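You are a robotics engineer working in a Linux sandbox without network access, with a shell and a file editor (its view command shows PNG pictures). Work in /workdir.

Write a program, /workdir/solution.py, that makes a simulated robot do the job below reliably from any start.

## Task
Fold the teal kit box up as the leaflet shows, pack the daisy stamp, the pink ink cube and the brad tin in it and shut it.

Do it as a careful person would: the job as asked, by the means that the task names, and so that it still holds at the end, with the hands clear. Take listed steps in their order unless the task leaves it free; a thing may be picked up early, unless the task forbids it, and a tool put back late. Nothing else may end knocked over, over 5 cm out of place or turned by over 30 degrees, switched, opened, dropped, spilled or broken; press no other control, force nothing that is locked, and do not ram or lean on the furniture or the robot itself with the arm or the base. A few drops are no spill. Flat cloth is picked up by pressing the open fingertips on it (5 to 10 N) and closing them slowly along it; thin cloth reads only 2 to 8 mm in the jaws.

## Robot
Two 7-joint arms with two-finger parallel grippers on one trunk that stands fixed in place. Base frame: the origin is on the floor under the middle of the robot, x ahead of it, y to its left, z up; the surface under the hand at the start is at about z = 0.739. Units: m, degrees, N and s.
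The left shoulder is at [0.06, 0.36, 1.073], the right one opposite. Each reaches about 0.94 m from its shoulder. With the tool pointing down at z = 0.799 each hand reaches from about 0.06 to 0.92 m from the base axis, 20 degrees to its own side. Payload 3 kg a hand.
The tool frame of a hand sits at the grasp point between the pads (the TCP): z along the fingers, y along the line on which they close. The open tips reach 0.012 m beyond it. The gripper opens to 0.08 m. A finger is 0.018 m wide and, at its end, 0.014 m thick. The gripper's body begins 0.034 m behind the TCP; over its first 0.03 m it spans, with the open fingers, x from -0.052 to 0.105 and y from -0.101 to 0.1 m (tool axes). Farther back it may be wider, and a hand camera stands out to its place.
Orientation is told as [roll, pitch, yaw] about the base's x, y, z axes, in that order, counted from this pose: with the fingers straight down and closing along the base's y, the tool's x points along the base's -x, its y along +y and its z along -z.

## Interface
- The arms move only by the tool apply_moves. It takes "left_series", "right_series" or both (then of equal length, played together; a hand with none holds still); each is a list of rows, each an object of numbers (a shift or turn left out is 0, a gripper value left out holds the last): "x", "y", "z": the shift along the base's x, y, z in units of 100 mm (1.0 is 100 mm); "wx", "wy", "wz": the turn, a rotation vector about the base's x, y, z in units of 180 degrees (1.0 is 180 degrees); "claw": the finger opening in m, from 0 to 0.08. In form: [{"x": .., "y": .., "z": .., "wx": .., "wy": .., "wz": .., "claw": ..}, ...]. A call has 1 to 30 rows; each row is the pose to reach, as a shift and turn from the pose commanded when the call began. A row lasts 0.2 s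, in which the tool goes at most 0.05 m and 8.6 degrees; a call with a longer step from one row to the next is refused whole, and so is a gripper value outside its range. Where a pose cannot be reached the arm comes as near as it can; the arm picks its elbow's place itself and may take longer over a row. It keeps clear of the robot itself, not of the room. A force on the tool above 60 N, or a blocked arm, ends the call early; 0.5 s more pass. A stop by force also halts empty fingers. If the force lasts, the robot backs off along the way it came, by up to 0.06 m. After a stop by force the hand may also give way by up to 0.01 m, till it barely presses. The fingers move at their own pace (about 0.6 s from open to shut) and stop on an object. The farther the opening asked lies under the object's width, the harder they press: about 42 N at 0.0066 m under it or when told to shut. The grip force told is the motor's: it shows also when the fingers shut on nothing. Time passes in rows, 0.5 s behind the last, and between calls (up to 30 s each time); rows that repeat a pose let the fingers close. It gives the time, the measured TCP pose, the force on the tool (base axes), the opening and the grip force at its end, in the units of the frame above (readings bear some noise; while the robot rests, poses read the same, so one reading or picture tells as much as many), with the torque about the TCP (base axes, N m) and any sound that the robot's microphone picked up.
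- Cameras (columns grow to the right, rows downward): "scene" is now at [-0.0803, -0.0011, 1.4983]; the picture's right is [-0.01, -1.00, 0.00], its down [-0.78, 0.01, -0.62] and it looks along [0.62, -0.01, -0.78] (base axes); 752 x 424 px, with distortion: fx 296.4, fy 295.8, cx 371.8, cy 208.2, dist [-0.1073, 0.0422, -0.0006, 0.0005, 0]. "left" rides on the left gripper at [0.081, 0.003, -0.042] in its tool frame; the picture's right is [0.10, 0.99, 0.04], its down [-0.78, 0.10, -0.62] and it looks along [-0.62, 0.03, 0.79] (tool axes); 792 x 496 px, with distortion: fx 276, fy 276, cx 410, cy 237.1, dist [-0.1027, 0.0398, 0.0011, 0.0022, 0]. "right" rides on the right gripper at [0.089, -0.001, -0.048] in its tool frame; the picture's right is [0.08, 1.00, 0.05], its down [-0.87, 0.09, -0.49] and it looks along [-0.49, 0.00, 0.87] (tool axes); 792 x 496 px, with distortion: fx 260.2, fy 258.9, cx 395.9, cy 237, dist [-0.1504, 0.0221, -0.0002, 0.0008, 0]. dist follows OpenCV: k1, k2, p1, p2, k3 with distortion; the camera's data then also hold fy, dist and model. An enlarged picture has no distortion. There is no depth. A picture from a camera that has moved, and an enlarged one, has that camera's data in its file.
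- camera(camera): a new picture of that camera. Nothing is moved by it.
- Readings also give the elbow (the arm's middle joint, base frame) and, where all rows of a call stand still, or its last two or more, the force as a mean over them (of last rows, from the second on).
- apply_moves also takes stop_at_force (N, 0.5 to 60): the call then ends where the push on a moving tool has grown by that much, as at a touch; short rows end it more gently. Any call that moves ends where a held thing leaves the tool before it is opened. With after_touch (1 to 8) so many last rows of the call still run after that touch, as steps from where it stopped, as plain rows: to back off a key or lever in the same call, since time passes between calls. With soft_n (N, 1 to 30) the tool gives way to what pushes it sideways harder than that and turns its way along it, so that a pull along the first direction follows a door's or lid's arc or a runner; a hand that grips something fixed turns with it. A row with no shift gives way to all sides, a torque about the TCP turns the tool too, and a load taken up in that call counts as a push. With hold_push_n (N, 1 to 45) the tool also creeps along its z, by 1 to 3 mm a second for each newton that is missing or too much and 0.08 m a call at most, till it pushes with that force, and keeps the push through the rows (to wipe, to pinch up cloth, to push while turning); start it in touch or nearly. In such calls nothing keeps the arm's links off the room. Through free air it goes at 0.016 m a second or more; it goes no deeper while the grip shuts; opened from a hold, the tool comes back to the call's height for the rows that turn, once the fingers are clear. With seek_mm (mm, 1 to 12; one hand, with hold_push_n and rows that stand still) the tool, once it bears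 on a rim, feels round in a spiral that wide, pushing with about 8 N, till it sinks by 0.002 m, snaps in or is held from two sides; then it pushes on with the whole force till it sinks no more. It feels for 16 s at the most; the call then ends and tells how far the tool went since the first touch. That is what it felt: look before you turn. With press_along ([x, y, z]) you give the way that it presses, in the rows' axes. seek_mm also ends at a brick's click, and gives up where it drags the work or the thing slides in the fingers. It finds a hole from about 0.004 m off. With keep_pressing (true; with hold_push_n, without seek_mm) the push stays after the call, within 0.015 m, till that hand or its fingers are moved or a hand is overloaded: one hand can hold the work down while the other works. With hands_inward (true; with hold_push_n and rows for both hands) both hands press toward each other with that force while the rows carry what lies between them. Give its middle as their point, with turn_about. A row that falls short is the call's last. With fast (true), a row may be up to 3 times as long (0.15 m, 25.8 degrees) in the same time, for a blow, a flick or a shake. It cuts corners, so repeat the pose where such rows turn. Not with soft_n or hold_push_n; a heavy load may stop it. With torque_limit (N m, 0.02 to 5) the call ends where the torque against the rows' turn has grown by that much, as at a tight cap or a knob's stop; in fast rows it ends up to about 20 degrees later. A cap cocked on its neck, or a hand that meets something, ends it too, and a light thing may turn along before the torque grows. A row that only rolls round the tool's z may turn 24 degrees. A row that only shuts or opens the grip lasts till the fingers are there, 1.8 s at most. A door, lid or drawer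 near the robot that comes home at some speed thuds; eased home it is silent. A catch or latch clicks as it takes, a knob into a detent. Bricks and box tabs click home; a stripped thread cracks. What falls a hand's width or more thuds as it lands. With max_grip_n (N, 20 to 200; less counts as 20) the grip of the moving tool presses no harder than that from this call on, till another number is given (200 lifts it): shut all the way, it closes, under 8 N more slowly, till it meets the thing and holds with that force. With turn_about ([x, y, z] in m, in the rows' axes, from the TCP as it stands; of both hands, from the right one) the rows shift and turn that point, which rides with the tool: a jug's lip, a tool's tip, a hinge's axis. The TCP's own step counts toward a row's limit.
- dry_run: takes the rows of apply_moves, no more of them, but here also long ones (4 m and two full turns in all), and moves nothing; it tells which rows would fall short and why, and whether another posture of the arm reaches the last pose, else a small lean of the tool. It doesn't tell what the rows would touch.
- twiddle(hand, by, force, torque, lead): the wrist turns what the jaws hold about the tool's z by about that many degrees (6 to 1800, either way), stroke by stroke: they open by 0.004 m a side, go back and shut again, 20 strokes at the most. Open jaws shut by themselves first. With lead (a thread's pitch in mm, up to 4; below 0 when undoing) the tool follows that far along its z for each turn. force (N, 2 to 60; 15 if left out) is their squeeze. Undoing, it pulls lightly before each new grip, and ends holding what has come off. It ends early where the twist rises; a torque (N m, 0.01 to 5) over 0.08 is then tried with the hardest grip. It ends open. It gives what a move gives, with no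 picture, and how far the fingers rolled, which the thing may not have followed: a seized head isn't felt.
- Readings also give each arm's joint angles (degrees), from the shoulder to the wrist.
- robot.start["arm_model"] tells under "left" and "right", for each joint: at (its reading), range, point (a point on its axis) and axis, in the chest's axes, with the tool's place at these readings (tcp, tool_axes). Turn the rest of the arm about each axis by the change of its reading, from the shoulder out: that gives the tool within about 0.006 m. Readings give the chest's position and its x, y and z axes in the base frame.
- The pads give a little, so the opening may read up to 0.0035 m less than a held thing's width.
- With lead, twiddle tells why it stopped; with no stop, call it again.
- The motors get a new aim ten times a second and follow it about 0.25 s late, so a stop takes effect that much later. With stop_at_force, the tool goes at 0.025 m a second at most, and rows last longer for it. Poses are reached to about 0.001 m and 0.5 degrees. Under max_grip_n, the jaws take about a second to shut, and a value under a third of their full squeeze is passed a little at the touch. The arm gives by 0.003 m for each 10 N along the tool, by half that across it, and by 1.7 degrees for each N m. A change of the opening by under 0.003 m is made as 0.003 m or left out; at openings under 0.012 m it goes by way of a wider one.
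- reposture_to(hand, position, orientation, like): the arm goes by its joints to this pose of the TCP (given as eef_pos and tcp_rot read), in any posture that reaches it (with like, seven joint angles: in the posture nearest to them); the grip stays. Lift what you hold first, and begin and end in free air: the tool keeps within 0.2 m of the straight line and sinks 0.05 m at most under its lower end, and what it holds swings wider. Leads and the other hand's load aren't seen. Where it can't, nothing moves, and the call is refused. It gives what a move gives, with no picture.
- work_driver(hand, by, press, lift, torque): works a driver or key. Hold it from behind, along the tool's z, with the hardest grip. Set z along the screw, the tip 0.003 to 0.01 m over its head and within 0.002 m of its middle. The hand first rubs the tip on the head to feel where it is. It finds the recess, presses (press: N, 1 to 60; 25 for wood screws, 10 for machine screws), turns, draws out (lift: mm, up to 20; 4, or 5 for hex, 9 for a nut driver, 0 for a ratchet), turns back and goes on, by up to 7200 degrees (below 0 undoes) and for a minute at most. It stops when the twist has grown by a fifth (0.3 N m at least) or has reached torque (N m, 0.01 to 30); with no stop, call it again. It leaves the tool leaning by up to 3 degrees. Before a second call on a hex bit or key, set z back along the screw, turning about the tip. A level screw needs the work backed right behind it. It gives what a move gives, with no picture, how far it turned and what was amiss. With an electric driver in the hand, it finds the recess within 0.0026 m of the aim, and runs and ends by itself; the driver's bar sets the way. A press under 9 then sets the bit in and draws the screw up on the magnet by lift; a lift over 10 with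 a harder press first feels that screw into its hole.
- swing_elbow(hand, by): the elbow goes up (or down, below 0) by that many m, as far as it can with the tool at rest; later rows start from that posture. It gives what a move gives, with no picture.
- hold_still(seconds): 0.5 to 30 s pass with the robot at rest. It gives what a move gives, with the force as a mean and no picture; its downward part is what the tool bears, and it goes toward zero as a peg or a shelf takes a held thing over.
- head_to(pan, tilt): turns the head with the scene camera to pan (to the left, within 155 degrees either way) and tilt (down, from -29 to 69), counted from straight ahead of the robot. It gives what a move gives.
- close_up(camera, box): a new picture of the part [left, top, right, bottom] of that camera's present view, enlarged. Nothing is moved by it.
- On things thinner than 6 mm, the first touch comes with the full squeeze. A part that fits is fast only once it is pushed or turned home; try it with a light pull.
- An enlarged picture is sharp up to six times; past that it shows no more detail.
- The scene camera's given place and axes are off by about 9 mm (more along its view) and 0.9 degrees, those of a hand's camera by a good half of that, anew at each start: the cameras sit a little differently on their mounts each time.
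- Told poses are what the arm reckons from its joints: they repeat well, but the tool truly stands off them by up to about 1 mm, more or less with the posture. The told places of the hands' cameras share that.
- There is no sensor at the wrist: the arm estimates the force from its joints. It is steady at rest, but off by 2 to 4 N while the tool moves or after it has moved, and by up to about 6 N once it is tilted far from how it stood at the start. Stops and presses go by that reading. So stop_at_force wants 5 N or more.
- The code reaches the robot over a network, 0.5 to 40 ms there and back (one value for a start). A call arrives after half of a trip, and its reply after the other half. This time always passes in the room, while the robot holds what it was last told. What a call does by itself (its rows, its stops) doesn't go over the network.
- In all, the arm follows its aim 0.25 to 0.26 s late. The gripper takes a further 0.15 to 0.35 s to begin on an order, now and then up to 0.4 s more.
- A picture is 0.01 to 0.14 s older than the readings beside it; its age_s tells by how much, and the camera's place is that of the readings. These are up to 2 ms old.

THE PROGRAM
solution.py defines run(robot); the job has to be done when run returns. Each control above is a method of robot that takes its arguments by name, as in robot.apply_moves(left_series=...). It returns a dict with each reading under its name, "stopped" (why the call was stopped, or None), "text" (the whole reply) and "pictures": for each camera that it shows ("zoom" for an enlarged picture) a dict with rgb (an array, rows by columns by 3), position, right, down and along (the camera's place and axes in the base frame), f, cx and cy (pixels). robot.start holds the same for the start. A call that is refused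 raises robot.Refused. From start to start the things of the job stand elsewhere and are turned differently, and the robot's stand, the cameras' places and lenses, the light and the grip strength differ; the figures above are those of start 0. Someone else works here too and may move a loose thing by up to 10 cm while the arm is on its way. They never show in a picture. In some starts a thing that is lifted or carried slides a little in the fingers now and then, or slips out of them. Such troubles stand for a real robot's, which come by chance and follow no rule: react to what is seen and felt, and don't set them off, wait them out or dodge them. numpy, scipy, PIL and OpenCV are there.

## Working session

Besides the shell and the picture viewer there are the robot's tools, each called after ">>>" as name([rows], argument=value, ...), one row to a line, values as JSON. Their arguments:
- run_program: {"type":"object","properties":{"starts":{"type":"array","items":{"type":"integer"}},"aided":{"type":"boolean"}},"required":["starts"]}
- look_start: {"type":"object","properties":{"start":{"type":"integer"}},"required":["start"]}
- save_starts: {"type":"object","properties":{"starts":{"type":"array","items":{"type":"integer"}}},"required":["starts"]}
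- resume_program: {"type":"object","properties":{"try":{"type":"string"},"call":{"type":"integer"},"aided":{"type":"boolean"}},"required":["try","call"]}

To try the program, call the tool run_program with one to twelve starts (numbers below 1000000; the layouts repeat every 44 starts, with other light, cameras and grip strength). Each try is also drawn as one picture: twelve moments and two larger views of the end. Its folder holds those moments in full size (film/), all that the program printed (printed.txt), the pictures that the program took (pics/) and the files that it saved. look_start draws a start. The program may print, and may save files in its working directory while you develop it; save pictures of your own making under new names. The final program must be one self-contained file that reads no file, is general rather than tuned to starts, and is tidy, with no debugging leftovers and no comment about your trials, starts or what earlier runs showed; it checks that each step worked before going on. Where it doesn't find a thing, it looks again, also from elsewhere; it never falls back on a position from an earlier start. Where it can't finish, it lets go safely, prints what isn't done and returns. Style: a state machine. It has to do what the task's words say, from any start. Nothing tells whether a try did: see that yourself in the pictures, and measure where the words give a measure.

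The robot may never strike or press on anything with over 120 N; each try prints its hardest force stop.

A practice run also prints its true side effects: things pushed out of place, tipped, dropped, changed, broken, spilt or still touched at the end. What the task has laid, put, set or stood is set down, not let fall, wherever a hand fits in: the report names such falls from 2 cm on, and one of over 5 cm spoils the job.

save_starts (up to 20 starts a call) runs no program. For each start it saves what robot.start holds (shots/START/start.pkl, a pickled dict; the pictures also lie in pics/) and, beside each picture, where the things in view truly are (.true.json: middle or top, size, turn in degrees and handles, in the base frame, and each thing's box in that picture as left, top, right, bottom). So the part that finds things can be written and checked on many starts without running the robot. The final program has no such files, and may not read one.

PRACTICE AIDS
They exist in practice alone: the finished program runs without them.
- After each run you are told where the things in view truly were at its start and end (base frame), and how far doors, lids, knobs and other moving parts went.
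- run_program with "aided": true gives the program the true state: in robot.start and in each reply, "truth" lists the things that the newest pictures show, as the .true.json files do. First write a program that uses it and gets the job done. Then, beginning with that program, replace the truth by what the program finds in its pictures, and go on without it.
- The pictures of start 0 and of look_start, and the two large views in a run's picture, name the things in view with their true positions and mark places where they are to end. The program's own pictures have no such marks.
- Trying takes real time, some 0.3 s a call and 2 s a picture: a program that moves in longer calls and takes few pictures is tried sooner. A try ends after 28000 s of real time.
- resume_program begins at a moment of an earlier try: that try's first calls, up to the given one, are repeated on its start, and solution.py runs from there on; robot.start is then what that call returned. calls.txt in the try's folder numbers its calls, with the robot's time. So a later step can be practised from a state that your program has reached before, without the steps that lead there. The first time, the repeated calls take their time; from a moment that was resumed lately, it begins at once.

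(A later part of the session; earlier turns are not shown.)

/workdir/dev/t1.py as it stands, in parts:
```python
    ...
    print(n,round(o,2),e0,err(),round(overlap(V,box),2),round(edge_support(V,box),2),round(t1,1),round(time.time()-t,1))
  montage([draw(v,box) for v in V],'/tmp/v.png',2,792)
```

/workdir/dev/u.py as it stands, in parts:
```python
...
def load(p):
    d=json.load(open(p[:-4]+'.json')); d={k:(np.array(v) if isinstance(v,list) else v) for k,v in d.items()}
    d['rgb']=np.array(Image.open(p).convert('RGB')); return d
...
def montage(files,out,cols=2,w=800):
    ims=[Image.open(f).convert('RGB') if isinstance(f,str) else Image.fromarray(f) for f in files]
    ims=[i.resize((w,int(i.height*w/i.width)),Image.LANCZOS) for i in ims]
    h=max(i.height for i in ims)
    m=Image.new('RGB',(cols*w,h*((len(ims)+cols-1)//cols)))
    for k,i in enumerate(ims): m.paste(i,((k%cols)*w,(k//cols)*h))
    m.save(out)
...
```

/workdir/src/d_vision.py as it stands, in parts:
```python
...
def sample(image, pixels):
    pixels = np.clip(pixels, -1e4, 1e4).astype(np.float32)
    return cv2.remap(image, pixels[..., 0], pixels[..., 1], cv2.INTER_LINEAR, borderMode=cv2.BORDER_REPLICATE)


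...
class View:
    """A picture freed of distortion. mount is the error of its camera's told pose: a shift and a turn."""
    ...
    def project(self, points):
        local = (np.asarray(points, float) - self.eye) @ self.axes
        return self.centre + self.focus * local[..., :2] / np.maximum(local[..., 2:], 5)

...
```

```bash
cd /workdir && cat dev/lib.py dev/steps.py
```

```text
import numpy as np, json, time
from scipy.spatial.transform import Rotation as Rot
R0=np.diag([-1.,1,-1])
def rz(a): return Rot.from_euler('z',a,degrees=True).as_matrix()
def ry(a): return Rot.from_euler('y',a,degrees=True).as_matrix()
def rx(a): return Rot.from_euler('x',a,degrees=True).as_matrix()
def rpy(o): return Rot.from_euler('xyz',o,degrees=True).as_matrix()@R0
def torpy(R): return Rot.from_matrix(R@R0).as_euler('xyz',degrees=True)
def rv(R): return Rot.from_matrix(R).as_rotvec()
def sind(a): return np.sin(np.radians(a))
def cosd(a): return np.cos(np.radians(a))
SH={'right side':'RS','left side':'LS','right front ear':'RFE','left front ear':'LFE','right back ear':'RBE','left back ear':'LBE','front wall':'FW','wall top':'WT','inner wall':'IW','back wall':'BW','lid':'LID','right lid wing':'RW','left lid wing':'LW','lid flap':'FL'}
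class Stop(Exception): pass
class X:
    """poses are (p in mm in the box frame with z from the table, R in the box frame)"""
    def __init__(s,robot,frame=None):
        s.r=robot; s.last=robot.start; s.T={}; s.cmd={}; s.n=0; s.take(robot.start); s.sync('left'); s.sync('right')
        s.limit=20; s.A={}; s.bx=''; s.moved=[]
        s.scene=robot.start.get('pictures',{}).get('scene')
        if STATE:
            s.o=np.array(STATE['o']); s.B=np.array(STATE['B']); s.n=STATE['n']
            if 'cmd' in STATE: s.cmd={h:(np.array(p),np.array(R)) for h,(p,R) in STATE['cmd'].items()}
        elif frame: s.o=np.array(frame[0]); s.B=rz(frame[1])
        else: s.setframe()
    def setframe(s):
        b=s.T['teal kit box']; s.o=np.array(b['centre'])-[0,0,.0015]; s.B=rz(b['yaw'])
    def take(s,r):
        if 'clock' in r: s.last=r
        s.seen=set()
        for t in r.get('truth') or []: s.T[t['name']]=t; s.seen.add(t['name'])
        return r
    def call(s,name,**k):
        s.dump(); s.n+=1
        return s.take(getattr(s.r,name)(**k))
    def dump(s): open('state.jsonl','a').write(json.dumps(dict(n=s.n,o=s.o.tolist(),B=s.B.tolist(),cmd={h:(p.tolist(),R.tolist()) for h,(p,R) in s.cmd.items()},q={h:s.last[h+'_joint angles'] for h in s.cmd}))+'\n')
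    def sync(s,h): s.cmd[h]=(np.array(s.last[h+'_eef_pos']),rpy(s.last[h+'_tcp_rot']))
    def W(s,pose): return (s.o+s.B@np.asarray(pose[0],float)/1000, s.B@pose[1])
    def at(s,h): return s.B.T@(np.array(s.last[h+'_eef_pos'])-s.o)*1000
    def cm(s,h): return (s.B.T@(s.cmd[h][0]-s.o)*1000, s.B.T@s.cmd[h][1])
    def F(s,h): return s.B.T@np.array(s.last.get(h+'_mean force',s.last[h+'_ft_force']))
    def log(s,tag='',full=False):
        a=' '.join(f"{v}={s.T['teal kit box '+k]['now']:.0f}" for k,v in SH.items() if 'teal kit box '+k in s.seen and abs(s.T['teal kit box '+k]['now'])>1.6)
        s.dump(); b=s.T.get('teal kit box',{'centre':s.o}); d=s.B.T@(np.array(b['centre'])-s.o)*1000
        f=lambda v:'('+','.join(f'{x:.1f}' for x in v)+')'
        snd=[l for l in s.last['text'].split('\n') if any(w in l for w in ('sound','hear','short','click','thud'))]
        bx=f"box({d[0]:.0f},{d[1]:.0f},{d[2]:.0f}) y{b['yaw']:.0f} t{b['tilt']}" if 'teal kit box' in s.seen else ''
        g=lambda v:'('+','.join(f'{x:.0f}' for x in v)+')'
        hs=' '.join(f"{h[0].upper()}{f(s.at(h))} F{g(s.F(h))}" for h in (s.cmd if full else s.moved))
        if bx==s.bx: bx=''
        else: s.bx=bx
        A=dict(w.split('=') for w in a.split()); A.update({v:'0' for k,v in SH.items() if 'teal kit box '+k in s.seen and v not in A})
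        if not full: a=' '.join(f'{k}={v}' for k,v in A.items() if s.A.get(k,'0')!=v)
        s.A.update(A)
        line=f"#{s.n} {tag} {hs} | {a} {bx} {(s.last['stopped'] or '')[:90]} {snd or ''}"
        open('log.txt','a').write(line+'\n')
        if np.linalg.norm(d)>s.limit and tag!='STOP': raise Stop()
    def say(s,*a): open('log.txt','a').write(' '.join(str(x) for x in a)+'\n')
    def move(s,left=None,right=None,step=40,turn=8,lc=None,rc=None,ok=False,keep=False,**k):
        old={h:s.cm(h) for h in s.cmd}
        way={h:([w] if isinstance(w,tuple) else w) for h,w in (('left',left),('right',right)) if w is not None}
        claw={'left':lc,'right':rc}
        for h in claw:
            if h in way and not keep: s.sync(h)
            if claw[h] is not None and h not in way: way[h]=[s.cm(h)]
        s.moved=list(way)
        N=max(len(w) for w in way.values())
        way={h:[s.cmd[h]]+[s.W(p) for p in w+[w[-1]]*(N-len(w))] for h,w in way.items()}
        rows={h:[] for h in way}
        for i in range(N):
            n=1
            for w in way.values():
                n=max(n,int(np.ceil(np.linalg.norm(w[i+1][0]-w[i][0])*1000/step-1e-6)),int(np.ceil(np.degrees(np.linalg.norm(rv(w[i+1][1]@w[i][1].T)))/turn-1e-6)))
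            for h,w in way.items():
                v=rv(w[i+1][1]@w[i][1].T)
                for j in range(1,n+1): rows[h].append((w[i][0]+(w[i+1][0]-w[i][0])*j/n,Rot.from_rotvec(v*j/n).as_matrix()@w[i][1]))
        M=len(next(iter(rows.values())))
        a=0
        while a<M:
            kw={}
            for h in rows:
                p0,Q=s.cmd[h]; L=[]
                for p,R in rows[h][a:a+30]:
                    d=(p-p0)*10; w=rv(R@Q.T)/np.pi
                    row=dict(zip(('x','y','z','wx','wy','wz'),map(float,[*d,*w])))
                    if claw[h] is not None: row['claw']=claw[h]/1000
                    L.append(row)
                kw[h+'_series']=L
            r=s.call('apply_moves',**kw,**k)
            if 'short by' in r['text'] and not r['stopped']: r['stopped']='short'
            if r['stopped']:
                for h in rows: s.sync(h)
                if 'left the tool' in r['stopped']:
                    a+=int(r['stopped'].split('row ')[1].split()[0]); a=min(a,M-1); s.say('left the tool')
                    return s.move(**{h:[(s.B.T@(p-s.o)*1000,s.B.T@R) for p,R in rows[h][a:]] for h in rows},step=step,turn=turn,ok=ok,**k)
                if not ok: s.log('STOP',True); raise Stop()
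                return r
            for h in rows: s.cmd[h]=rows[h][a:a+30][-1]
            a+=30
        return r
    def rel(s,h,d,**k):
        p,R=s.cm(h); return s.move(**{h:(p+np.array(d),R)},**k)
    def repo(s,h,pose,like=None):
        p,R=s.W(pose); k={'like':list(map(float,like))} if like is not None else {}
        r=s.call('reposture_to',hand=h,position=p.tolist(),orientation=torpy(R).tolist(),**k); s.cmd[h]=(p,R); return r
    def zoom(s,c=(0,0,25),half=60):
        if s.scene is None: s.scene=s.call('camera',camera='scene')['pictures']['scene']
        P=s.W((c,np.eye(3)))[0]; cam=s.scene; d=P-cam['position']; z=d@cam['along']
        u=cam['cx']+cam['f']*(d@cam['right'])/z; v=cam['cy']+cam['f']*(d@cam['down'])/z
        return s.call('close_up',camera='scene',box=[int(u-half),int(v-half*.56),int(u+half),int(v+half*.56)])
def tool(camdir,tilt=0,roll=0):
    """camera toward azimuth camdir (box frame); tilt>0 leans the hand away from the camera side (camera rises)"""
    return rz(camdir)@ry(-tilt)@rx(roll)@np.diag([1.,-1,-1])
def P(pt,R,off=(0,0,12)):
    """pose that puts the tool point off at pt"""
    return (np.array(pt,float)-R@np.array(off,float),R)
def run(robot):
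    x=X(robot)
    try: main(x)
    except Stop: x.call('camera',camera='left'); x.call('camera',camera='right')
HN={1:'right',-1:'left'}
CL={'left':'lc','right':'rc'}
def back_pose(pt,out,tilt,cam):
    """closed fingers; the back of one faces against azimuth out; the hand leans toward out"""
    R=rz(out)@ry(tilt)@rz(-out)@tool(cam)
    k=-1 if (R@[0,1,0])@[cosd(out),sind(out),0]>0 else 1
    return P(pt,R,(0,k*14,12))
def tip_pose(pt,R,toward):
    """centre of the rounded tip corner (r=4) that leads toward the given direction"""
    return P(pt,R,(4.75*np.sign(R[:,0]@toward),0,8))
def reframe(x):
    if 'teal kit box' in x.seen:
        b=x.T['teal kit box']; x.o[:2]=b['centre'][:2]; x.B=rz(b['yaw'])
def lift_side(x,sg):
    h,o=HN[sg],HN[-sg]; out=90-90*sg
    RH=tool(out+180,-10); hx=-sg*32
    def lp(d,z,t=0): return back_pose((sg*d,0,z),out,t,-90)
    x.move(**{h:lp(143,75),o:P((-sg*100,0,75),RH),CL[h]:0,CL[o]:60}); x.move(**{o:P((hx,0,75),RH)})
    x.move(**{h:lp(143,5),o:P((hx,0,8),RH)},step=30)
    x.move(**{h:lp(143,.3),o:P((hx,0,-6),RH)},step=4)
    def ap(a,r): return lp(86.5+r*cosd(a)+1.2*sind(a),r*sind(a)-1.2*cosd(a)+1.5,np.interp(a,[0,25,70],[0,4,22]))
    x.move(**{h:[lp(137,.3),lp(133,.3),lp(130,.3)]+[ap(a,np.interp(a,[0,40,60],[42.5,41,38])) for a in [*range(0,60,5),*range(60,101,8)]]}); x.log('lifted')
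    RP=tool(out,-12)
    def on(a,r=38): return tip_pose((sg*(86.5+r*cosd(a)+5.5*sind(a)),0,1.5+r*sind(a)-5.5*cosd(a)),RP,(-sg,0,0))
    x.move(**{h:[ap(a,38) for a in (85,70,55)]+[lp(140,35,15),tip_pose((sg*142,0,28),RP,(-sg,0,0))]}); x.log('let go')
    x.move(**{h:[tip_pose((sg*122,0,26),RP,(-sg,0,0))]+[on(a) for a in range(54,127,8)]}); x.log('up',True)
    x.move(**{h:[on(a) for a in range(128,141,2)]},stop_at_force=8,ok=True); x.log('over')
    x.call('hold_still',seconds=8); x.log('held')
    x.move(**{h:[on(a) for a in range(125,60,-12)]+[tip_pose((sg*125,0,75),RP,(-sg,0,0))]})
    x.move(**{o:P((hx,0,75),RH)}); x.log('side',True)
def hold(x,h,pt,R,claw,force=22,z=3):
    x.move(**{h:P((pt[0],pt[1],z+3),R),CL[h]:claw},step=30)
    x.call('apply_moves',**{h+'_series':[{}]*3},hold_push_n=force,keep_pressing=True,press_along=[0,0,-1]); x.moved=[h]; x.log('hold'); reframe(x)
def ear(x,h,sx,sy,cam,lean=7):
    H=np.array([sx*86.5,sy*68.2,1.5])
    def ep(a,up=0):
        Q=ry(sx*np.interp(a,[0,70,140],[7,5,-4]))@rz(sx*sy*a); return (H+Q@[0,sy*30,38+up],Q@tool(cam))
    x.move(**{h:ep(0,45),CL[h]:36})
    x.move(**{h:ep(0)},step=20)
    x.move(**{CL[h]:6})
    x.move(**{h:[ep(a) for a in np.linspace(0,90,13)[1:]]})
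    x.move(**{h:[ep(a) for a in np.linspace(90,143,9)[1:]]}); x.log('ear143')
    x.call('hold_still',seconds=6)
    x.move(**{h:[ep(a) for a in np.linspace(143,84,9)[1:]]})
    x.move(**{CL[h]:30})
    x.move(**{h:ep(84,50)}); x.log('ear done',True)
def ears(x,sx,sys,hp,RH=None):
    h,o=HN[sx],HN[-sx]; RH=tool(90+90*sx,-15) if RH is None else RH; g=60
    x.move(**{h:P((sx*130,sys[0]*60,85),tool(90-90*sx)),o:P((*hp,85),RH),CL[o]:g})
    hold(x,o,hp,RH,g)
    for sy in sys:
        ear(x,h,sx,sy,90-90*sx-sx*sy*90)
        x.move(**{h:P((sx*130,sy*60,85),tool(90-90*sx))}); reframe(x)
    x.move(**{o:P((*hp,85),RH)})
    x.log('ears',True); reframe(x)
def chain(f,t,r,off=1.5):
    d=lambda a:np.array([0,-cosd(a),sind(a)])
    return np.array([0,-71.6,1.5])+49.1*d(f)+6.7*d(f+t/2)+r*d(f+t)+off*d(f+t-90)
G=34; X0=-47
def fp(pt,t=0,l=0,X0=X0):
    R=rx(t)@tool(180,-l); return P(np.add(pt,(X0,0,0)),R,(5*(l>0),(G/2+14)*np.sign(R[1,1]),12))
def front(x):
    RH=tool(0,-15)
    f0=lambda y,z:fp((0,y,z))
    x.move(left=f0(-186,85),right=P((20,195,85),RH),lc=G,rc=80)
    hold(x,'right',(20,195),RH,80,28)
    x.move(left=f0(-186,5),step=30); x.move(left=f0(-186,.3),step=4)
    def arc(f,r): return fp(chain(f,min(20,2*f),r,1.2),f/8)
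    x.move(left=[f0(y,.3) for y in (-180,-176,-172.5)]+[arc(f,42) for f in np.linspace(0,30,13)]+[arc(30,42)]*5); x.log('f30')
    x.move(left=[arc(22,45),arc(15,50),arc(12,56),f0(-188,25),f0(-188,8)]); x.log('let go')
    x.move(left=[f0(-176,8)]+[fp(chain(f,min(25,2*f),np.interp(f,[0,40],[42,36])),3) for f in range(4,41,4)]); x.log('f40')
    x.move(left=[fp(chain(f,25+(f-40)/2,36),3) for f in range(45,91,5)],keep=True); x.log('f90')
    x.move(left=[fp(chain(90,t,37),(t-50)/3,(t-50)/3) for t in range(55,96,5)],keep=True); x.log('flat')
    if x.F('left')[2]<4: raise Stop()
def pull(x):
    RH=tool(90,-12)
    x.rel('right',(0,0,80)); x.move(right=P((0,110,85),RH)); reframe(x); x.log('free',True)
    x.move(right=P((0,72,70),RH),rc=80); hold(x,'right',(0,72),RH,80,15,z=54)
    for g in (74,68):
        x.call('apply_moves',right_series=[{'claw':g/1000}]*6,hold_push_n=18,keep_pressing=True,press_along=[0,0,-1]); x.log(f'pull{g}',True)
    x.call('camera',camera='right')
def roll(x):
    R=rx(15)@tool(180,-15); off=(5,-G/2*np.sign(R[1,1]),12)
    for z in (36,31,26,20,14):
        x.move(left=P((X0,-74,z),R,off),step=2,keep=True); x.log(f'z{z}')
        if x.F('left')[2]>25: raise Stop()
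    x.move(right=[P((0,80,90),tool(90,-12)),P((120,150,120),tool(45))]); x.log('away',True)
    x.move(left=P((X0,-74+G/2,18),tool(180)),step=3,turn=4); x.log('upright')
    x.call('camera',camera='left')
    for g in (26,20,15):
        x.move(left=P((X0,-73.5+g/2,18),tool(180)),lc=g,step=1); x.log(f'g{g}'); x.say(x.last['left_finger_gap'],x.last['left_grip_force'])
    x.move(left=P((X0,-68.3,18),tool(180)),lc=8,step=1); x.log('shut'); x.say(x.last['left_finger_gap'],x.last['left_grip_force'])
    x.rel('left',(0,0,-5),step=2,stop_at_force=20,ok=True); x.log('press')
    x.call('camera',camera='left')
    x.move(lc=30); x.log('open',True)
def crease(x,h,c,out,L,cam,top,back=False):
    """c: point on the hinge, out: azimuth of the flat panel, L: its width; lifts it to 100 degrees in two goes"""
    u=np.array([cosd(out),sind(out),0]); c=np.array([c[0],c[1],0.]); Z=np.array([0,0,1.])
    def lp(d,z,t=0): return back_pose(c+d*u+z*Z,out,t,cam)
    def ap(a,r): return lp(r*cosd(a)+1.2*sind(a),r*sind(a)-1.2*cosd(a)+1.5,np.interp(a,[0,25,70],[0,3,15]))
    x.move(**{h:[lp(L+7,75),lp(L+7,5)],CL[h]:0},step=30)
    x.move(**{h:lp(L+7,.3)},step=4)
    x.move(**{h:[lp(L+1,.3),lp(L-3,.3)]+[ap(a,L-8.5) for a in range(0,61,5)]+[ap(60,L-8.5)]*5}); x.log('lifted')
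    def tp(d,z,l=12): return lp(d,z,l*.8) if back else tip_pose(c+d*u+z*Z,tool(out,-l),-u)
    k=1.5 if back else 5.5
    def on(a,r=L-11): return tp(r*cosd(a)+k*sind(a),1.5+r*sind(a)-k*cosd(a),np.interp(a,[120,150],[12,22]))
    x.move(**{h:[ap(48,L-6),ap(36,L-2),ap(28,L+4),lp(L+10,16),tp(L+10,16),tp(L+10,k+2.5)]}); x.log('let go')
    x.move(**{h:[tp(L+3,k+2.5),tp(L-3,k+2.5)]+[on(a) for a in np.linspace(30,top,18)]}); x.log('over')
    x.call('hold_still',seconds=8)
    x.move(**{h:[on(a) for a in np.linspace(top,top*.45,10)]+[tp(40,75)]}); x.log('rel',True)
def drag(x,h,o,yaw,force=12):
    """the pressing hand carries the box frame to base xy o and yaw"""
    pose=x.cm(h); y0=np.degrees(np.arctan2(x.B[1,0],x.B[0,0])); lim=x.limit; x.limit=999
    x.o[:2]=o; x.B=rz(yaw)
    x.move(**{h:pose},step=14,turn=5,hold_push_n=force,press_along=[0,0,-1]); x.log('drag'); x.limit=lim; reframe(x)
def rockpose(a,up=0):
    H=np.array([0,71.6,1.5]); Q=rx(-a); p,R=P((0,-68.3,22),tool(0))
    return (H+Q@(p-H-up*R[:,2])+[0,0,min(a/5,1.5)],Q@R)
def rock(x):
    x.move(right=rockpose(0,60),rc=40)
    x.move(right=rockpose(0),step=15); x.move(rc=0); x.log('pinch',True)
    x.move(right=[rockpose(a) for a in np.linspace(0,45,10)]); x.log('45')
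    x.move(right=[rockpose(a) for a in np.linspace(45,90,10)]); x.log('90')
    x.call('hold_still',seconds=8); x.log('held',True); x.call('camera',camera='scene')
def shutpose(e,x0=25,d=119):
    b=np.interp(e,[45,90,135,160],[37,65,86,90]); u=np.array([0,cosd(e),sind(e)]); n=np.array([0,sind(e),-cosd(e)])
    l=np.interp(e,[60,130],[5,22]); R=tool(90,-l); f=max(e,90-l); uf=np.array([0,cosd(f),sind(f)]); nf=np.array([0,sind(f),-cosd(f)])
    return tip_pose(np.array([x0,71.6+48.9*cosd(b),1.5+48.9*sind(b)])+133*u-(133-d)*uf+5.5*nf,R,(0,-1,0))
def earslide(x,h,sx,sy):
    R=tool(-90); f=lambda y,z=24:P((sx*74,sy*y,z),R)
    x.move(**{h:f(100,75),CL[h]:30}); x.move(**{h:f(100)},step=20)
    x.move(**{h:f(33)},step=7); x.log('slid'); x.call('hold_still',seconds=7)
    x.move(**{h:[f(90),f(90,75)]},step=12); x.log('ear')
def flatten(x,h,pt,R,claw):
    s=pt[1]-71.6; arc=[P((pt[0],71.6+s*cosd(a),8+s*sind(a)),R) for a in range(40,-1,-5)]; top=(arc[0][0]+[0,0,45],R)
    x.limit=99; x.move(**{h:top,CL[h]:claw}); x.move(**{h:arc},step=12); hold(x,h,pt,R,claw,28)
    t=x.T.get('teal kit box lid')
    if t and 'teal kit box lid' in x.seen: x.o[:2]=np.array(t['centre'][:2])-x.B[:2,1]*.187
    x.log('flat',True)
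    return arc[::-1]+[top]
def rockp(a,lag=0,up=0):
    H=np.array([0,71.6,1.5]); Q=rx(-a); R=rx(-a+lag)@tool(0)
    return (H+Q@(np.array([0,-68.3,30])-H)-up*R[:,2],R)
def dirv(a): return np.array([0,cosd(a),sind(a)])
def lidpush(e,x0=0):
    b=np.interp(e,[30,45,90,125],[30,40,70,90]); r=np.interp(e,[90,128,152,180],[122,85,70,73])
    c=np.array([x0,71.6,1.5])+48.9*dirv(b)+r*dirv(e)+1.5*dirv(e-90)
    l=np.interp(e,[40,90,128,152],[25,42,42,38]) if e<=152 else None
    if e>=152: l=np.degrees(np.arccos(min((73.6-c[1])/80,.96)))
    R=rx(-l)@tool(0); s=-np.sign(R[1,1])
    k=np.interp(180-e-l,[-6,6],[40,54]) if e<152 else 40
    return P(c,R,(0,s*k,12))
def flappush(e,f,r=28,x0=-10):
    c=np.array([x0,71.6,50.4])+133*dirv(e)+r*dirv(e+f)+5.5*dirv(e+f-90)
    return tip_pose(c,tool(270,-38),(0,1,0))
```

```bash
cd /workdir && cat dev/m041.py dev/m.py dev/mock.py dev/u.py mk.sh lg.sh; cat dev/ikf.py | head -30
```

```text
RH=tool(90,58)
def flappush(e,f,r=28,x0=0):
    c=np.array([x0,71.6,50.4])+133*dirv(e)+r*dirv(e+f)+5.5*dirv(e+f-90); c[2]=max(c[2],66)
    return tip_pose(c,RH,(0,1,0))
def rb(x,h,pose):
    m,q,sw=best(h,*x.W(pose),-10,40); x.say('repo',h,m,q,sw); x.repo(h,pose,q)
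def main(x):
    x.limit=45
    x.move(right=[lidpush(e) for e in (147,149,151)]); x.log('e151')
    x.move(left=tip_pose((0,-68,64),RH,(0,0,-1)),step=3); x.log('holder up'); x.call('hold_still',seconds=2); x.log('wait')
    x.move(left=[tip_pose((0,-125,64),RH,(0,0,-1)),tip_pose((0,-125,90),RH,(0,0,-1))],step=15); x.log('holder off')
    x.move(left=[flappush(151,f) for f in np.linspace(45,80,6)],step=6); x.log('flap80')
    x.move(left=[flappush(151,f) for f in np.linspace(80,108,6)],step=6); x.log('flap',True)
    x.move(right=[lidpush(e) for e in (153,156,159)],left=[flappush(e,108) for e in (153,156,159)]); x.log('e159')
    x.move(right=[lidpush(e) for e in (161,164,167,170)]); x.log('e170',True)
    x.rel('left',(0,-40,10)); x.log('guide off')
    x.move(right=[lidpush(e) for e in np.linspace(170,186,7)],stop_at_force=25,ok=True); x.log('shut',True)
    x.call('hold_still',seconds=10); x.log('held',True)
    x.rel('right',(0,15,80)); x.log('free',True)
    for i in range(3): x.call('hold_still',seconds=10); x.call('camera',camera='left'); x.log('later',True)
def main(x):
    RH=tool(180,-10)
    x.move(left=P((-100,0,120),RH),right=P((160,0,120),tool(-90)),lc=60)
    x.move(left=P((-25,0,60),RH)); hold(x,'left',(-25,0),RH,60,28)
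    crease(x,'right',(86.5,0),0,49,-90,138)
    x.call('hold_still',seconds=30); x.log('later',True)
"""offline stand-in: follows rows by IK, reports clearances and joint margins"""
import sys,pickle,json,glob,os,runpy,numpy as np
from scipy.spatial.transform import Rotation as Rot
R0=np.diag([-1.,1,-1])
def rod(a,t):
    K=np.array([[0,-a[2],a[1]],[a[2],0,-a[0]],[-a[1],a[0],0]]); return np.eye(3)+np.sin(t)*K+(1-np.cos(t))*K@K
class Arm:
    def __init__(s,m,chest):
        s.at=np.radians(m['at']); s.rng=np.radians(m['range']); s.pt=np.array(m['point'])+chest; s.ax=np.array(m['axis']); s.ax/=np.linalg.norm(s.ax,axis=1)[:,None]
        s.tcp=np.array(m['tcp'])+chest; s.R=Rot.from_matrix(np.array(m['tool_axes']).T).as_matrix()
    def fk(s,q):
        R=np.eye(3);t=np.zeros(3);P=[];A=[]
        for i in range(7):
            P.append(R@s.pt[i]+t);A.append(R@s.ax[i]); Q=rod(s.ax[i],q[i]-s.at[i]); t=t+R@(s.pt[i]-Q@s.pt[i]); R=R@Q
        return R@s.tcp+t,R@s.R,np.array(P),np.array(A)
    def ik(s,q,p,R,n=12):
        q=q.copy(); mid=s.rng.mean(1); half=(s.rng[:,1]-s.rng[:,0])/2
        for i in range(n):
            p1,R1,P,A=s.fk(q); e=np.r_[p-p1,.3*Rot.from_matrix(R@R1.T).as_rotvec()]
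            J=np.r_[np.cross(A,p1-P).T,.3*A.T]; Ji=J.T@np.linalg.inv(J@J.T+1e-4*np.eye(6))
            u=(q-mid)/half; g=-.3*u**7; g[2]-=.02*q[2]
            d=Ji@e+((np.eye(7)-Ji@J)@g if i<n-4 else 0); q=np.clip(q+d*min(1,.4/np.abs(d).max()),s.rng[:,0],s.rng[:,1])
        return q,np.linalg.norm(e)*1000
def boxes(g):
    g=g*500
    return {'body':((0,0,-64),(19,101,30)),'cam':((92,0,-54),(15,14,17)),'blk':((-41,0,-56),(11,21,19)),'brk':((55,0,-78),(27,5,14)),
      'f1':((0,g+7,3),(8.75,7,9)),'f2':((0,-g-7,3),(8.75,7,9)),'g1':((0,g+13,-24),(10.5,13,10)),'g2':((0,-g-13,-24),(10.5,13,10))}
def bpts(c,h):
    ax=[np.linspace(-v,v,int(v/5)+2) for v in h]; G=np.stack(np.meshgrid(*ax),-1).reshape(-1,3)
    return G[(np.abs(np.abs(G)-h)<1e-6).sum(1)>=2]+c
def shape(arm,q,g):
    p,R,P,A=arm.fk(q); p=p*1000;P=P*1000; S=[]
    for n,(c,h) in boxes(g).items(): S.append((n,bpts(np.array(c),np.array(h))@R.T+p,0))
    seg=lambda a,b:np.linspace(a,b,10)
    S+=[('l7',seg(p-R[:,2]*125,p-R[:,2]*250),47),('l6',seg(P[5],p-R[:,2]*207),52),('fore',seg(P[5],P[5]-(P[5]-P[3])@A[4]*A[4]),58),('up',seg(P[1],P[3]),70)]
    a5=A[5]*arm.side
    S.append(('l5',seg(P[5]+a5*80,P[5]+a5*70-.4*((P[5]-P[3])@A[4])*A[4]),45))
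    return S,p,R,g
def clear(a,b):
    best=(1e9,'')
    for (S,_,_,_),(T,p,R,g),fl in ((a,b,0),(b,a,1)):
        for n,pts,r in S:
            L=(pts-p)@R
            for m,(c,h) in boxes(g).items():
                d=np.abs(L-c)-h; d=(np.linalg.norm(np.maximum(d,0),axis=1)+np.minimum(d.max(1),0)).min()-r
                best=min(best,(d,f'{m}/{n}' if fl else f'{n}/{m}'))
            if r and not fl:
                for m,qs,r2 in T:
                    if r2: best=min(best,(np.linalg.norm(pts[:,None]-qs,axis=2).min()-r-r2,f'{n}/{m}'))
    return best
exec(open('/workdir/dev/box.py').read())
def cardpts(A):
    G=fold(A); out={}
    for n,(_,_,_,o) in PANELS.items():
        o=np.array(o,float); p=np.concatenate([np.linspace(a,b,int(np.linalg.norm(a-b)/3)+2) for a,b in zip(o,np.roll(o,-1,0))])
        c=o.mean(0); p=np.concatenate([c+(p[::k]-c)*f for f,k in ((1,1),(.8,2),(.6,3),(.4,4),(.2,8))])
        out[n]=np.c_[p,0*p[:,0]]@G[n][0].T+G[n][1]
    return out
def cardclear(A,p,R,g,fingers=False):
    best=(1e9,'')
    for n,pts in cardpts(A).items():
        L=(pts-p)@R
        for m,(c,h) in {**boxes(g),'l7':((0,0,-170),(43,43,75))}.items():
            if m[0] in 'fg' and not fingers: continue
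            d=np.abs(L-c)-h; d=(np.linalg.norm(np.maximum(d,0),axis=1)+np.minimum(d.max(1),0)).min()-1.5
            best=min(best,(round(d,1),f'{m}/{n}'))
    return best
class Mock:
    class Refused(Exception): pass
    def __init__(s,st,state=None,verbose=True):
        d=pickle.load(open(f'/workdir/shots/{st}/start.pkl','rb')); s.d=d; s.T={}; s.verbose=verbose; s.rep=[]
        for c in ('scene','left','right'):
            for t in json.load(open(f'/workdir/shots/{st}/pics/000_{c}.true.json'))['things']: s.T[t['name']]=t
        s.arm={h:Arm(d['arm_model'][h],np.array(d['chest position'])) for h in ('left','right')}
        s.arm['left'].side=-1; s.arm['right'].side=1
        s.q={h:s.arm[h].at.copy() for h in s.arm}; s.g={h:.08 for h in s.arm}; s.n=0; s.t=0
        s.cmd={h:s.arm[h].fk(s.q[h])[:2] for h in s.arm}
        if state:
            s.n=state['n']; s.q={h:np.radians(v) for h,v in state['q'].items()}; s.cmd={h:(np.array(p),np.array(R)) for h,(p,R) in state['cmd'].items()}
        s.z=s.T['teal kit box']['centre'][2]*1000-1.5
        s.start={**d,**s.read(),'pictures':d['pictures']}
        if state: s.start['truth']=[dict(name='teal kit box',centre=state['o'],tilt=0,yaw=np.degrees(np.arctan2(state['B'][1][0],state['B'][0][0])))]
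    def read(s):
        r={'stopped':None,'text':'','clock':s.t,'truth':list(s.T.values()) if s.n==0 else [],'pictures':{}}
        for h in s.arm:
            p,R=s.cmd[h]
            r.update({h+'_eef_pos':p.tolist(),h+'_tcp_rot':Rot.from_matrix(R@R0).as_euler('xyz',degrees=True).tolist(),h+'_ft_force':[0,0,0],h+'_torque':[0,0,0],h+'_finger_gap':s.g[h],h+'_grip_force':0,h+'_joint angles':np.degrees(s.q[h]).tolist()})
        return r
    def play(s,rows):
        s.n+=1; best=(1e9,''); low=(1e9,''); mar=(1e9,''); err=0
        for row in rows:
            for h,(p,R,g) in row.items():
                s.q[h],e=s.arm[h].ik(s.q[h],p,R); err=max(err,e); s.cmd[h]=(p,R); s.g[h]=s.g[h] if g is None else g
                m=np.degrees(np.minimum(s.q[h]-s.arm[h].rng[:,0],s.arm[h].rng[:,1]-s.q[h])); mar=min(mar,(m.min(),f'{h[0]}J{m.argmin()+1}'))
            sh={h:shape(s.arm[h],s.q[h],s.g[h]) for h in s.arm}
            best=min(best,clear(sh['left'],sh['right']))
            for h in sh:
                for n,pts,r in sh[h][0]:
                    if n not in('f1','f2'): low=min(low,(pts[:,2].min()-r-s.z,h[0]+n))
        s.t+=.2*len(rows)+.5
        s.rep.append((s.n,best,low,mar,err))
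        if s.verbose and (best[0]<20 or low[0]<10 or mar[0]<8 or err>1): print(f'#{s.n} clear {best[0]:.0f} {best[1]} low {low[0]:.0f} {low[1]} joint {mar[0]:.0f} {mar[1]} err {err:.0f}',[f'{f.name}:{f.lineno}' for f in __import__('traceback').extract_stack() if 'solution' in f.filename][1:-2])
        return s.read()
    def apply_moves(s,left_series=None,right_series=None,**k):
        ser={h:v for h,v in (('left',left_series),('right',right_series)) if v}; c0=dict(s.cmd)
        return s.play([{h:(c0[h][0]+np.array([v[i].get(a,0) for a in 'xyz'])/10,Rot.from_rotvec(np.pi*np.array([v[i].get('w'+a,0) for a in 'xyz'])).as_matrix()@c0[h][1],v[i].get('claw')) for h,v in ser.items()} for i in range(len(next(iter(ser.values()))))])
    def hold_still(s,seconds): s.n+=1; s.t+=seconds; return s.read()
    def camera(s,camera): s.n+=1; return {'pictures':{camera:s.d['pictures'][camera]},'stopped':None,'text':''}
    def close_up(s,camera,box): s.n+=1; return {'pictures':{'zoom':s.d['pictures'][camera]},'stopped':None,'text':''}
if __name__=='__main__':
    os.makedirs('/tmp/mock',exist_ok=True); os.chdir('/tmp/mock')
    for f in glob.glob('*'): os.remove(f)
    g=runpy.run_path('/workdir/solution.py'); m=Mock(int(sys.argv[1]),g.get('STATE')); g['run'](m); print('calls',m.n,'time',round(m.t))
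import json,numpy as np,cv2,glob,pickle
from PIL import Image
def load(p):
    d=json.load(open(p[:-4]+'.json')); d={k:(np.array(v) if isinstance(v,list) else v) for k,v in d.items()}
    d['rgb']=np.array(Image.open(p).convert('RGB')); return d
def proj(c,P):
    P=np.asarray(P,float)-c['position']
    z=P@c['along']; x=P@c['right']/z; y=P@c['down']/z
    if 'dist' in c:
        k1,k2,p1,p2,k3=c['dist']; r=x*x+y*y; s=1+k1*r+k2*r*r+k3*r**3
        x,y=x*s+2*p1*x*y+p2*(r+2*x*x),y*s+p1*(r+2*y*y)+2*p2*x*y
    return np.stack([c['cx']+c['f']*x,c['cy']+c.get('fy',c['f'])*y],-1)
def montage(files,out,cols=2,w=800):
    ims=[Image.open(f).convert('RGB') if isinstance(f,str) else Image.fromarray(f) for f in files]
    ims=[i.resize((w,int(i.height*w/i.width)),Image.LANCZOS) for i in ims]
    h=max(i.height for i in ims)
    m=Image.new('RGB',(cols*w,h*((len(ims)+cols-1)//cols)))
    for k,i in enumerate(ims): m.paste(i,((k%cols)*w,(k//cols)*h))
    m.save(out)
def truth(n):
    T={}
    for f in glob.glob(f'/workdir/shots/{n}/pics/*.true.json'): T.update({t['name']:t for t in json.load(open(f))['things']})
    return T
#!/bin/bash
cd /workdir; (python3 - <<F
import json,glob
st=None
if "$2":
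    for l in open(glob.glob('runs/$2_*')[0]+'/state.jsonl'):
        d=json.loads(l)
        if d['n']==int("$3"): st=d
    assert st
print('STATE=',st)
F
cat dev/lib.py $1) > solution.py; python3 -m py_compile solution.py && python3 -c "
import ast,builtins,sys
src=open('solution.py').read(); t=ast.parse(src)
d={n.id for n in ast.walk(t) if isinstance(n,ast.Name) and not isinstance(n.ctx,ast.Load)}|{n.name for n in ast.walk(t) if isinstance(n,(ast.FunctionDef,ast.ClassDef,ast.ExceptHandler))}|{n.arg for n in ast.walk(t) if isinstance(n,ast.arg)}|{(a.asname or a.name) for n in ast.walk(t) if isinstance(n,(ast.Import,ast.ImportFrom)) for a in n.names}|set(dir(builtins))
u={n.id for n in ast.walk(t) if isinstance(n,ast.Name)}-d
if u: print('UNDEFINED',u)
"
#!/bin/bash
cd /workdir; for d in $(ls -d runs/* | tail -${1:-1}); do echo $d; cat $d/log.txt; done; date
def unit(v): return v/np.linalg.norm(v,axis=-1,keepdims=True)
def dot(a,b): return (a*b).sum(-1)
def ang(a,b,n): return np.degrees(np.arctan2(dot(np.cross(a,b),n),dot(a,b)))
LO=np.array([-164,-99,-164,6,-164,-33,-209.]); HI=np.array([164,99,164,174,164,179,119.])
def postures(h,p,R,q7=np.arange(-209,119.1,2)):
    """all joint vectors (deg) for a pose, and the elbow's swing from straight up"""
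    sg=1 if h=='right' else -1; S=np.array([.06,-.36*sg,1.073]); z=R[:,2]
    t=np.radians(q7)[:,None]*sg; u=-np.cos(t)*R[:,0]+np.sin(t)*R[:,1]
    a6=np.cross(u,z); w=p-.207*z-.088*u-S; d=np.linalg.norm(w,axis=1); w=w/d[:,None]
    A,B=np.hypot(.316,.0825),np.hypot(.384,.0825); al,be=np.arctan2(.0825,.316),np.arctan2(.0825,.384)
    with np.errstate(invalid='ignore'):
        gs=np.arccos((A*A+d*d-B*B)/(2*A*d))+al; gw=np.arccos((B*B+d*d-A*A)/(2*B*d))+be
        ph=np.arctan2(w@z,dot(w,u)); de=np.arccos(np.cos(gw)/np.hypot(w@z,dot(w,u)))
    out=[]
    for k in (1,-1):
        th=(ph+k*de)[:,None]; f=np.cos(th)*u+np.sin(th)*z
        n=unit(np.cross(w,f)); up=np.cos(gs)[:,None]*w+np.sin(gs)[:,None]*np.cross(w,n)
        sw=ang(unit(np.cross([0,0,1],w)),n,w)*sg
        for m in (1,-1):
            q1=np.arctan2(m*up[:,1],m*up[:,0]); q2=m*np.arccos(up[:,2]); a2=np.c_[-np.sin(q1),np.cos(q1),0*q1]
            out.append(np.c_[sg*np.degrees(q1),np.degrees(q2),sg*ang(a2,n,up),np.degrees(gs+gw),sg*ang(n,a6,f),90-np.degrees(th[:,0]),q7,sw])
    out=np.concatenate(out); out=out[np.isfinite(out).all(1)]; out[:,5]=(out[:,5]+107)%360-107
    return out[:,:7],out[:,7]
def best(h,p,R,lo=-10,hi=35):
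    q,sw=postures(h,p,R); m=np.minimum(q-LO,HI-q); m[:,3]=np.minimum(m[:,3],q[:,3]-35); k=(sw>lo)&(sw<hi)&(np.abs(q[:,2])<100)
    if not k.any(): return -99,None,None
    i=np.where(k,m.min(1),-999).argmax(); return m[i].min(),q[i].round(),round(sw[i])
```

View /workdir/start0/pics/000_scene.png

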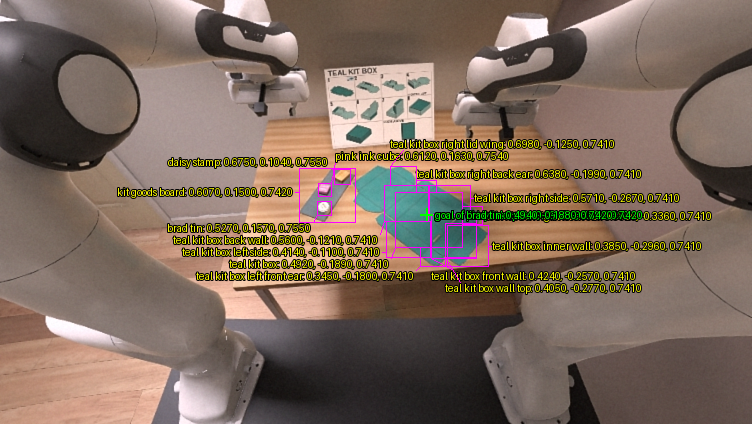

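```bash
cd /workdir && cat > dev/t2.py <<'E'
import sys; sys.path.insert(0,'/workdir/dev')
from t1 import *
ims=[]
for n in map(int,sys.argv[1:]):
    v=View('scene',load(f'shots/{n}/pics/000_scene.png'),np.zeros(6))
    X,Y=np.meshgrid(np.arange(1150,50,-5),np.arange(700,-950,-5),indexing='ij')
    im=sample(v.rgb,v.project(np.dstack([X,Y,0*X+740]))).clip(0,255).astype(np.uint8)
    cv2.putText(im,str(n),(5,20),0,.7,(255,255,0),2); ims.append(im)
montage(ims,'/tmp/v.png',4,400)
E
python3 dev/t2.py 0 3 7 9 12 14 22 25 30 32 33 37 && python3 - <<'E'
import json
d=json.load(open('/workdir/shots/12/pics/000_scene.true.json'))
print(d.keys())
for t in d['things']:
    if 'teal kit box ' not in t['name']: print({k:v for k,v in t.items() if k!='box'})
E
```

```text
dict_keys(['time_s', 'things'])
{'name': 'teal kit box', 'centre': [0.464, -0.176, 0.746], 'size': [0.173, 0.143, 0.003], 'yaw': -70.0, 'tilt': 0, 'foot_top_z': [0.745, 0.748]}
{'name': 'daisy stamp', 'centre': [0.54, 0.079, 0.76], 'size': [0.05, 0.038, 0.02], 'yaw': 107.0, 'tilt': 0, 'foot_top_z': [0.75, 0.77]}
{'name': 'pink ink cube', 'centre': [0.484, 0.022, 0.76], 'size': [0.038, 0.038, 0.02], 'yaw': -5.0, 'tilt': 0, 'foot_top_z': [0.75, 0.77]}
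{'name': 'brad tin', 'centre': [0.384, 0.046, 0.76], 'size': [0.047, 0.047, 0.019], 'yaw': 76.0, 'tilt': 0, 'foot_top_z': [0.75, 0.769]}
```

View /tmp/v.png

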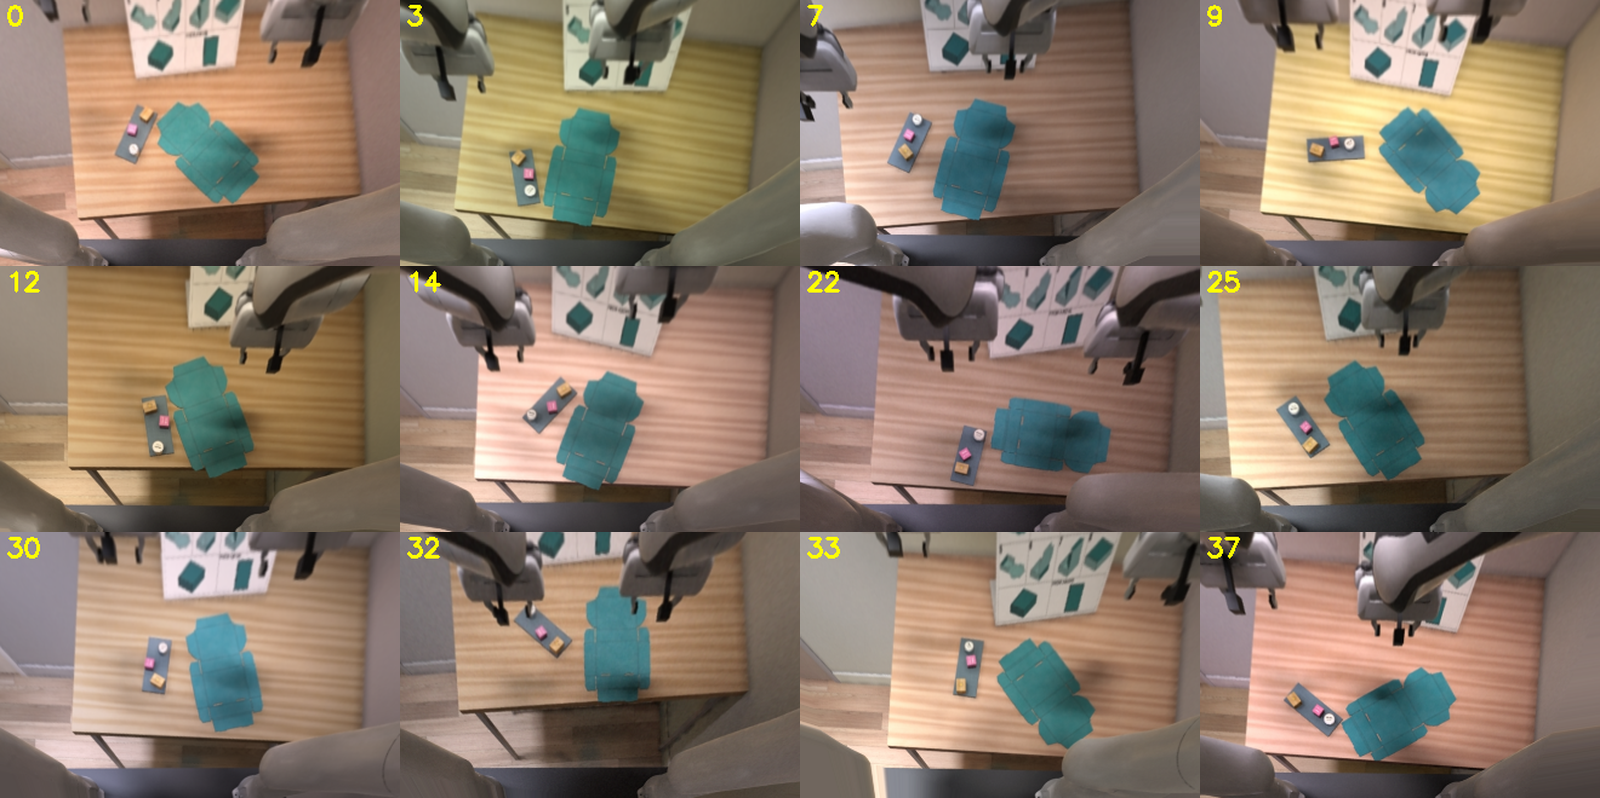

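```bash
cd /workdir && ls runs | tail -22; ls runs/029*; tail -22 runs/029*/log.txt | cut -c1-170; echo; grep -i -h "click" runs/02[5-8]*/log.txt runs/03[6-9]*/log.txt| cut -c1-260 | head; ls dev/*.py; cat runs/037*/log.txt | cut -c1-150 | tail -12; cat runs/039*/log.txt | cut -c1-150 | head -20
```

```text
025_start17
026_start17
027_start17
028_start17
029_start17
030_start17
031_start17
032_start17
033_start17
034_start17
035_start17
036_start17
037_start17
038_start17
039_start17
040_start17
041_start17
042_start105
042_start30
042_start4
042_start61
042_start7
calls.txt
film
film.png
log.txt
printed.txt
solution.py
state.jsonl
#137 drag L(-36.0,198.3,16.4) F(-1,2,13) | RS=89 LS=89 RBE=76 LBE=79 WT=89 IW=90 RW=96 box(5,2,1) y-88 t0  
#142 hold R(35.7,195.9,16.5) F(2,-3,18) |  box(-1,2,1) y-88 t0  
#145 lifted L(-119.7,196.9,40.2) F(-12,-3,8) | LW=50 box(2,1,1) y-88 t0  
#146 let go L(-133.3,192.8,13.6) F(-1,-3,6) | LW=23   
#147 up L(-77.3,195.8,33.4) F(-4,-3,2) | LW=122 box(2,2,1) y-88 t0  
#148 over L(-65.8,194.8,25.6) F(-2,-1,3) | LW=150   
#150 rel L(-121.4,195.6,80.3) F(3,-0,2) R(39.2,195.8,16.4) F(6,-1,29) | RS=89 LS=89 RBE=76 LBE=79 WT=89 IW=90 RW=96 LW=89   
#152 drag R(37.5,190.0,16.8) F(-2,-0,11) |  box(55,-8,1) y-117 t0  
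#157 hold L(-41.3,181.6,16.2) F(1,-6,17) |  box(1,3,1) y-118 t0  
#160 lifted R(43.0,292.4,41.0) F(3,11,7) | FL=50 box(-4,-2,1) y-119 t0  
#161 let go R(38.0,313.3,14.8) F(3,-4,13) | FL=23 box(-3,-1,1) y-118 t0  
#162 up R(39.3,255.0,30.3) F(-1,4,5) | FL=128 box(-3,-1,1) y-119 t0  
#163 over R(40.4,244.4,19.4) F(-0,4,3) | FL=161   
#165 rel L(-42.2,179.7,16.2) F(1,-7,27) R(40.2,302.6,83.1) F(1,-0,-1) | RS=89 LS=89 RBE=76 LBE=79 WT=89 IW=90 RW=96 LW=89 FL=96 box(-3,-1,1) y-118 t0  
#166 end L(-43.9,173.6,72.2) F(2,0,-0) R(39.6,303.2,83.2) F(-1,-1,-1) | RS=89 LS=89 RBE=76 LBE=79 WT=89 IW=90 RW=96 LW=89 FL=96 box(-4,-2,1) y-118 t0  

#114 home L(-43.6,-65.7,17.6) F(-2,-4,20) R(139.8,143.7,123.4) F(-1,-1,1) | RS=89 LS=89 LFE=90 RBE=76 LBE=79 FW=90 WT=89 IW=90 box(1,-0,1) y-88 t0  ['heard: click, click']
dev/box.py
dev/cl.py
dev/e1.py
dev/e2.py
dev/e3.py
dev/e4.py
dev/e5.py
dev/e6.py
dev/ik.py
dev/ikf.py
dev/lib.py
dev/m.py
dev/m041.py
dev/mock.py
dev/steps.py
dev/t1.py
dev/t2.py
dev/u.py
#138 slid R(74.5,33.7,36.1) F(-1,-0,1) | RS=89 LS=89 LFE=90 RBE=150 LBE=89 FW=90 WT=89 IW=92 box(0,0,1) y-111 t0  
#140 ear R(74.6,89.6,87.1) F(-1,-1,-2) | RBE=89 box(-0,1,1) y-111 t0  
#146 pinch L(-249.6,-50.3,162.3) F(1,-1,-0) R(0.3,-68.2,29.5) F(-0,-0,2) | RS=89 LS=89 LFE=90 RBE=89 LBE=89 FW=90 WT=88 IW=92 box(0,0,1) y-111 t0  
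#147 30 R(0.4,-35.1,95.4) F(-0,-2,-0) | LBE=88 BW=13 LID=10 box(0,16,41) y-111 t24  
#148 60 R(0.3,27.3,133.6) F(-0,1,1) | RBE=88 BW=40 LID=9 box(-0,50,63) y-111 t49  
#149 90 R(-0.0,100.0,144.1) F(3,-1,17) | IW=93 BW=76 LID=0 box(-0,90,70) y-111 t75  
#150 held L(-249.6,-50.6,162.4) F(2,-1,-0) R(-0.1,100.4,144.1) F(4,-1,18) | RS=89 LS=89 LFE=90 RBE=88 LBE=88 FW=90 WT=88 IW=93 BW=76 box(-0,90,70) y-1
#151 52 R(0.5,8.3,121.7) F(-1,1,0) | BW=43 box(0,39,53) y-111 t44  
#152 open L(-249.7,-50.3,162.3) F(2,-1,0) R(0.6,8.5,121.7) F(-1,-0,-0) | RS=89 LS=89 LFE=90 RBE=88 LBE=88 FW=89 WT=86 IW=93 BW=34 box(-0,22,26) y-111 
#153 free L(-249.7,-50.3,162.3) F(1,-1,0) R(-0.1,49.4,170.7) F(-1,0,-1) | RS=89 LS=89 LFE=90 RBE=88 LBE=88 FW=89 WT=86 IW=93 BW=35 box(-0,17,1) y-111 
#192 grip L(-199.7,107.3,171.0) F(2,-2,2) R(0.3,-33.5,97.8) F(-1,-0,-1) | RS=89 LS=89 RFE=90 LFE=90 RBE=88 LBE=88 FW=90 WT=87 IW=94 BW=32 LW=90 box(-0
#193 flat R(-0.3,-67.1,32.4) F(-0,1,0) |  box(-0,0,3) y-112 t1  
#194 turned R(1.0,-68.0,32.6) F(-0,-1,2) |  box(1,-0,3) y-124 t1  
#196 off L(-276.5,16.7,171.1) F(2,-2,2) R(-0.4,-68.4,100.0) F(-1,-0,-1) | RS=89 LS=89 RFE=90 LFE=90 RBE=88 LBE=88 FW=89 WT=86 IW=93 BW=32 box(1,-1,1) 
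#200 hold L(-9.4,-69.4,66.8) F(2,-2,14) R(59.7,289.1,242.1) F(0,0,2) | RS=89 LS=89 RFE=90 LFE=90 RBE=88 LBE=88 FW=90 WT=86 IW=93 BW=32 FL=59 box(0,0,1
#201 behind R(0.2,278.2,67.6) F(1,2,2) | RW=91 FL=82   
#202 e60 R(-0.7,217.5,126.5) F(-1,0,-0) | LID=3 FL=59   
#203 e90 R(0.6,138.2,141.5) F(-2,2,2) | LID=7   
#204 e110 R(-0.0,93.4,120.1) F(-0,-0,3) | BW=90 LID=16   
#205 e128 R(-0.3,68.6,91.1) F(-1,0,4) | RBE=90 LBE=90 LID=38   
#206 holder off L(-9.8,-121.3,91.9) F(4,0,0) | RBE=89 LBE=89 FW=89 BW=44 LID=14 box(0,-158,1) y-124 t0  
```

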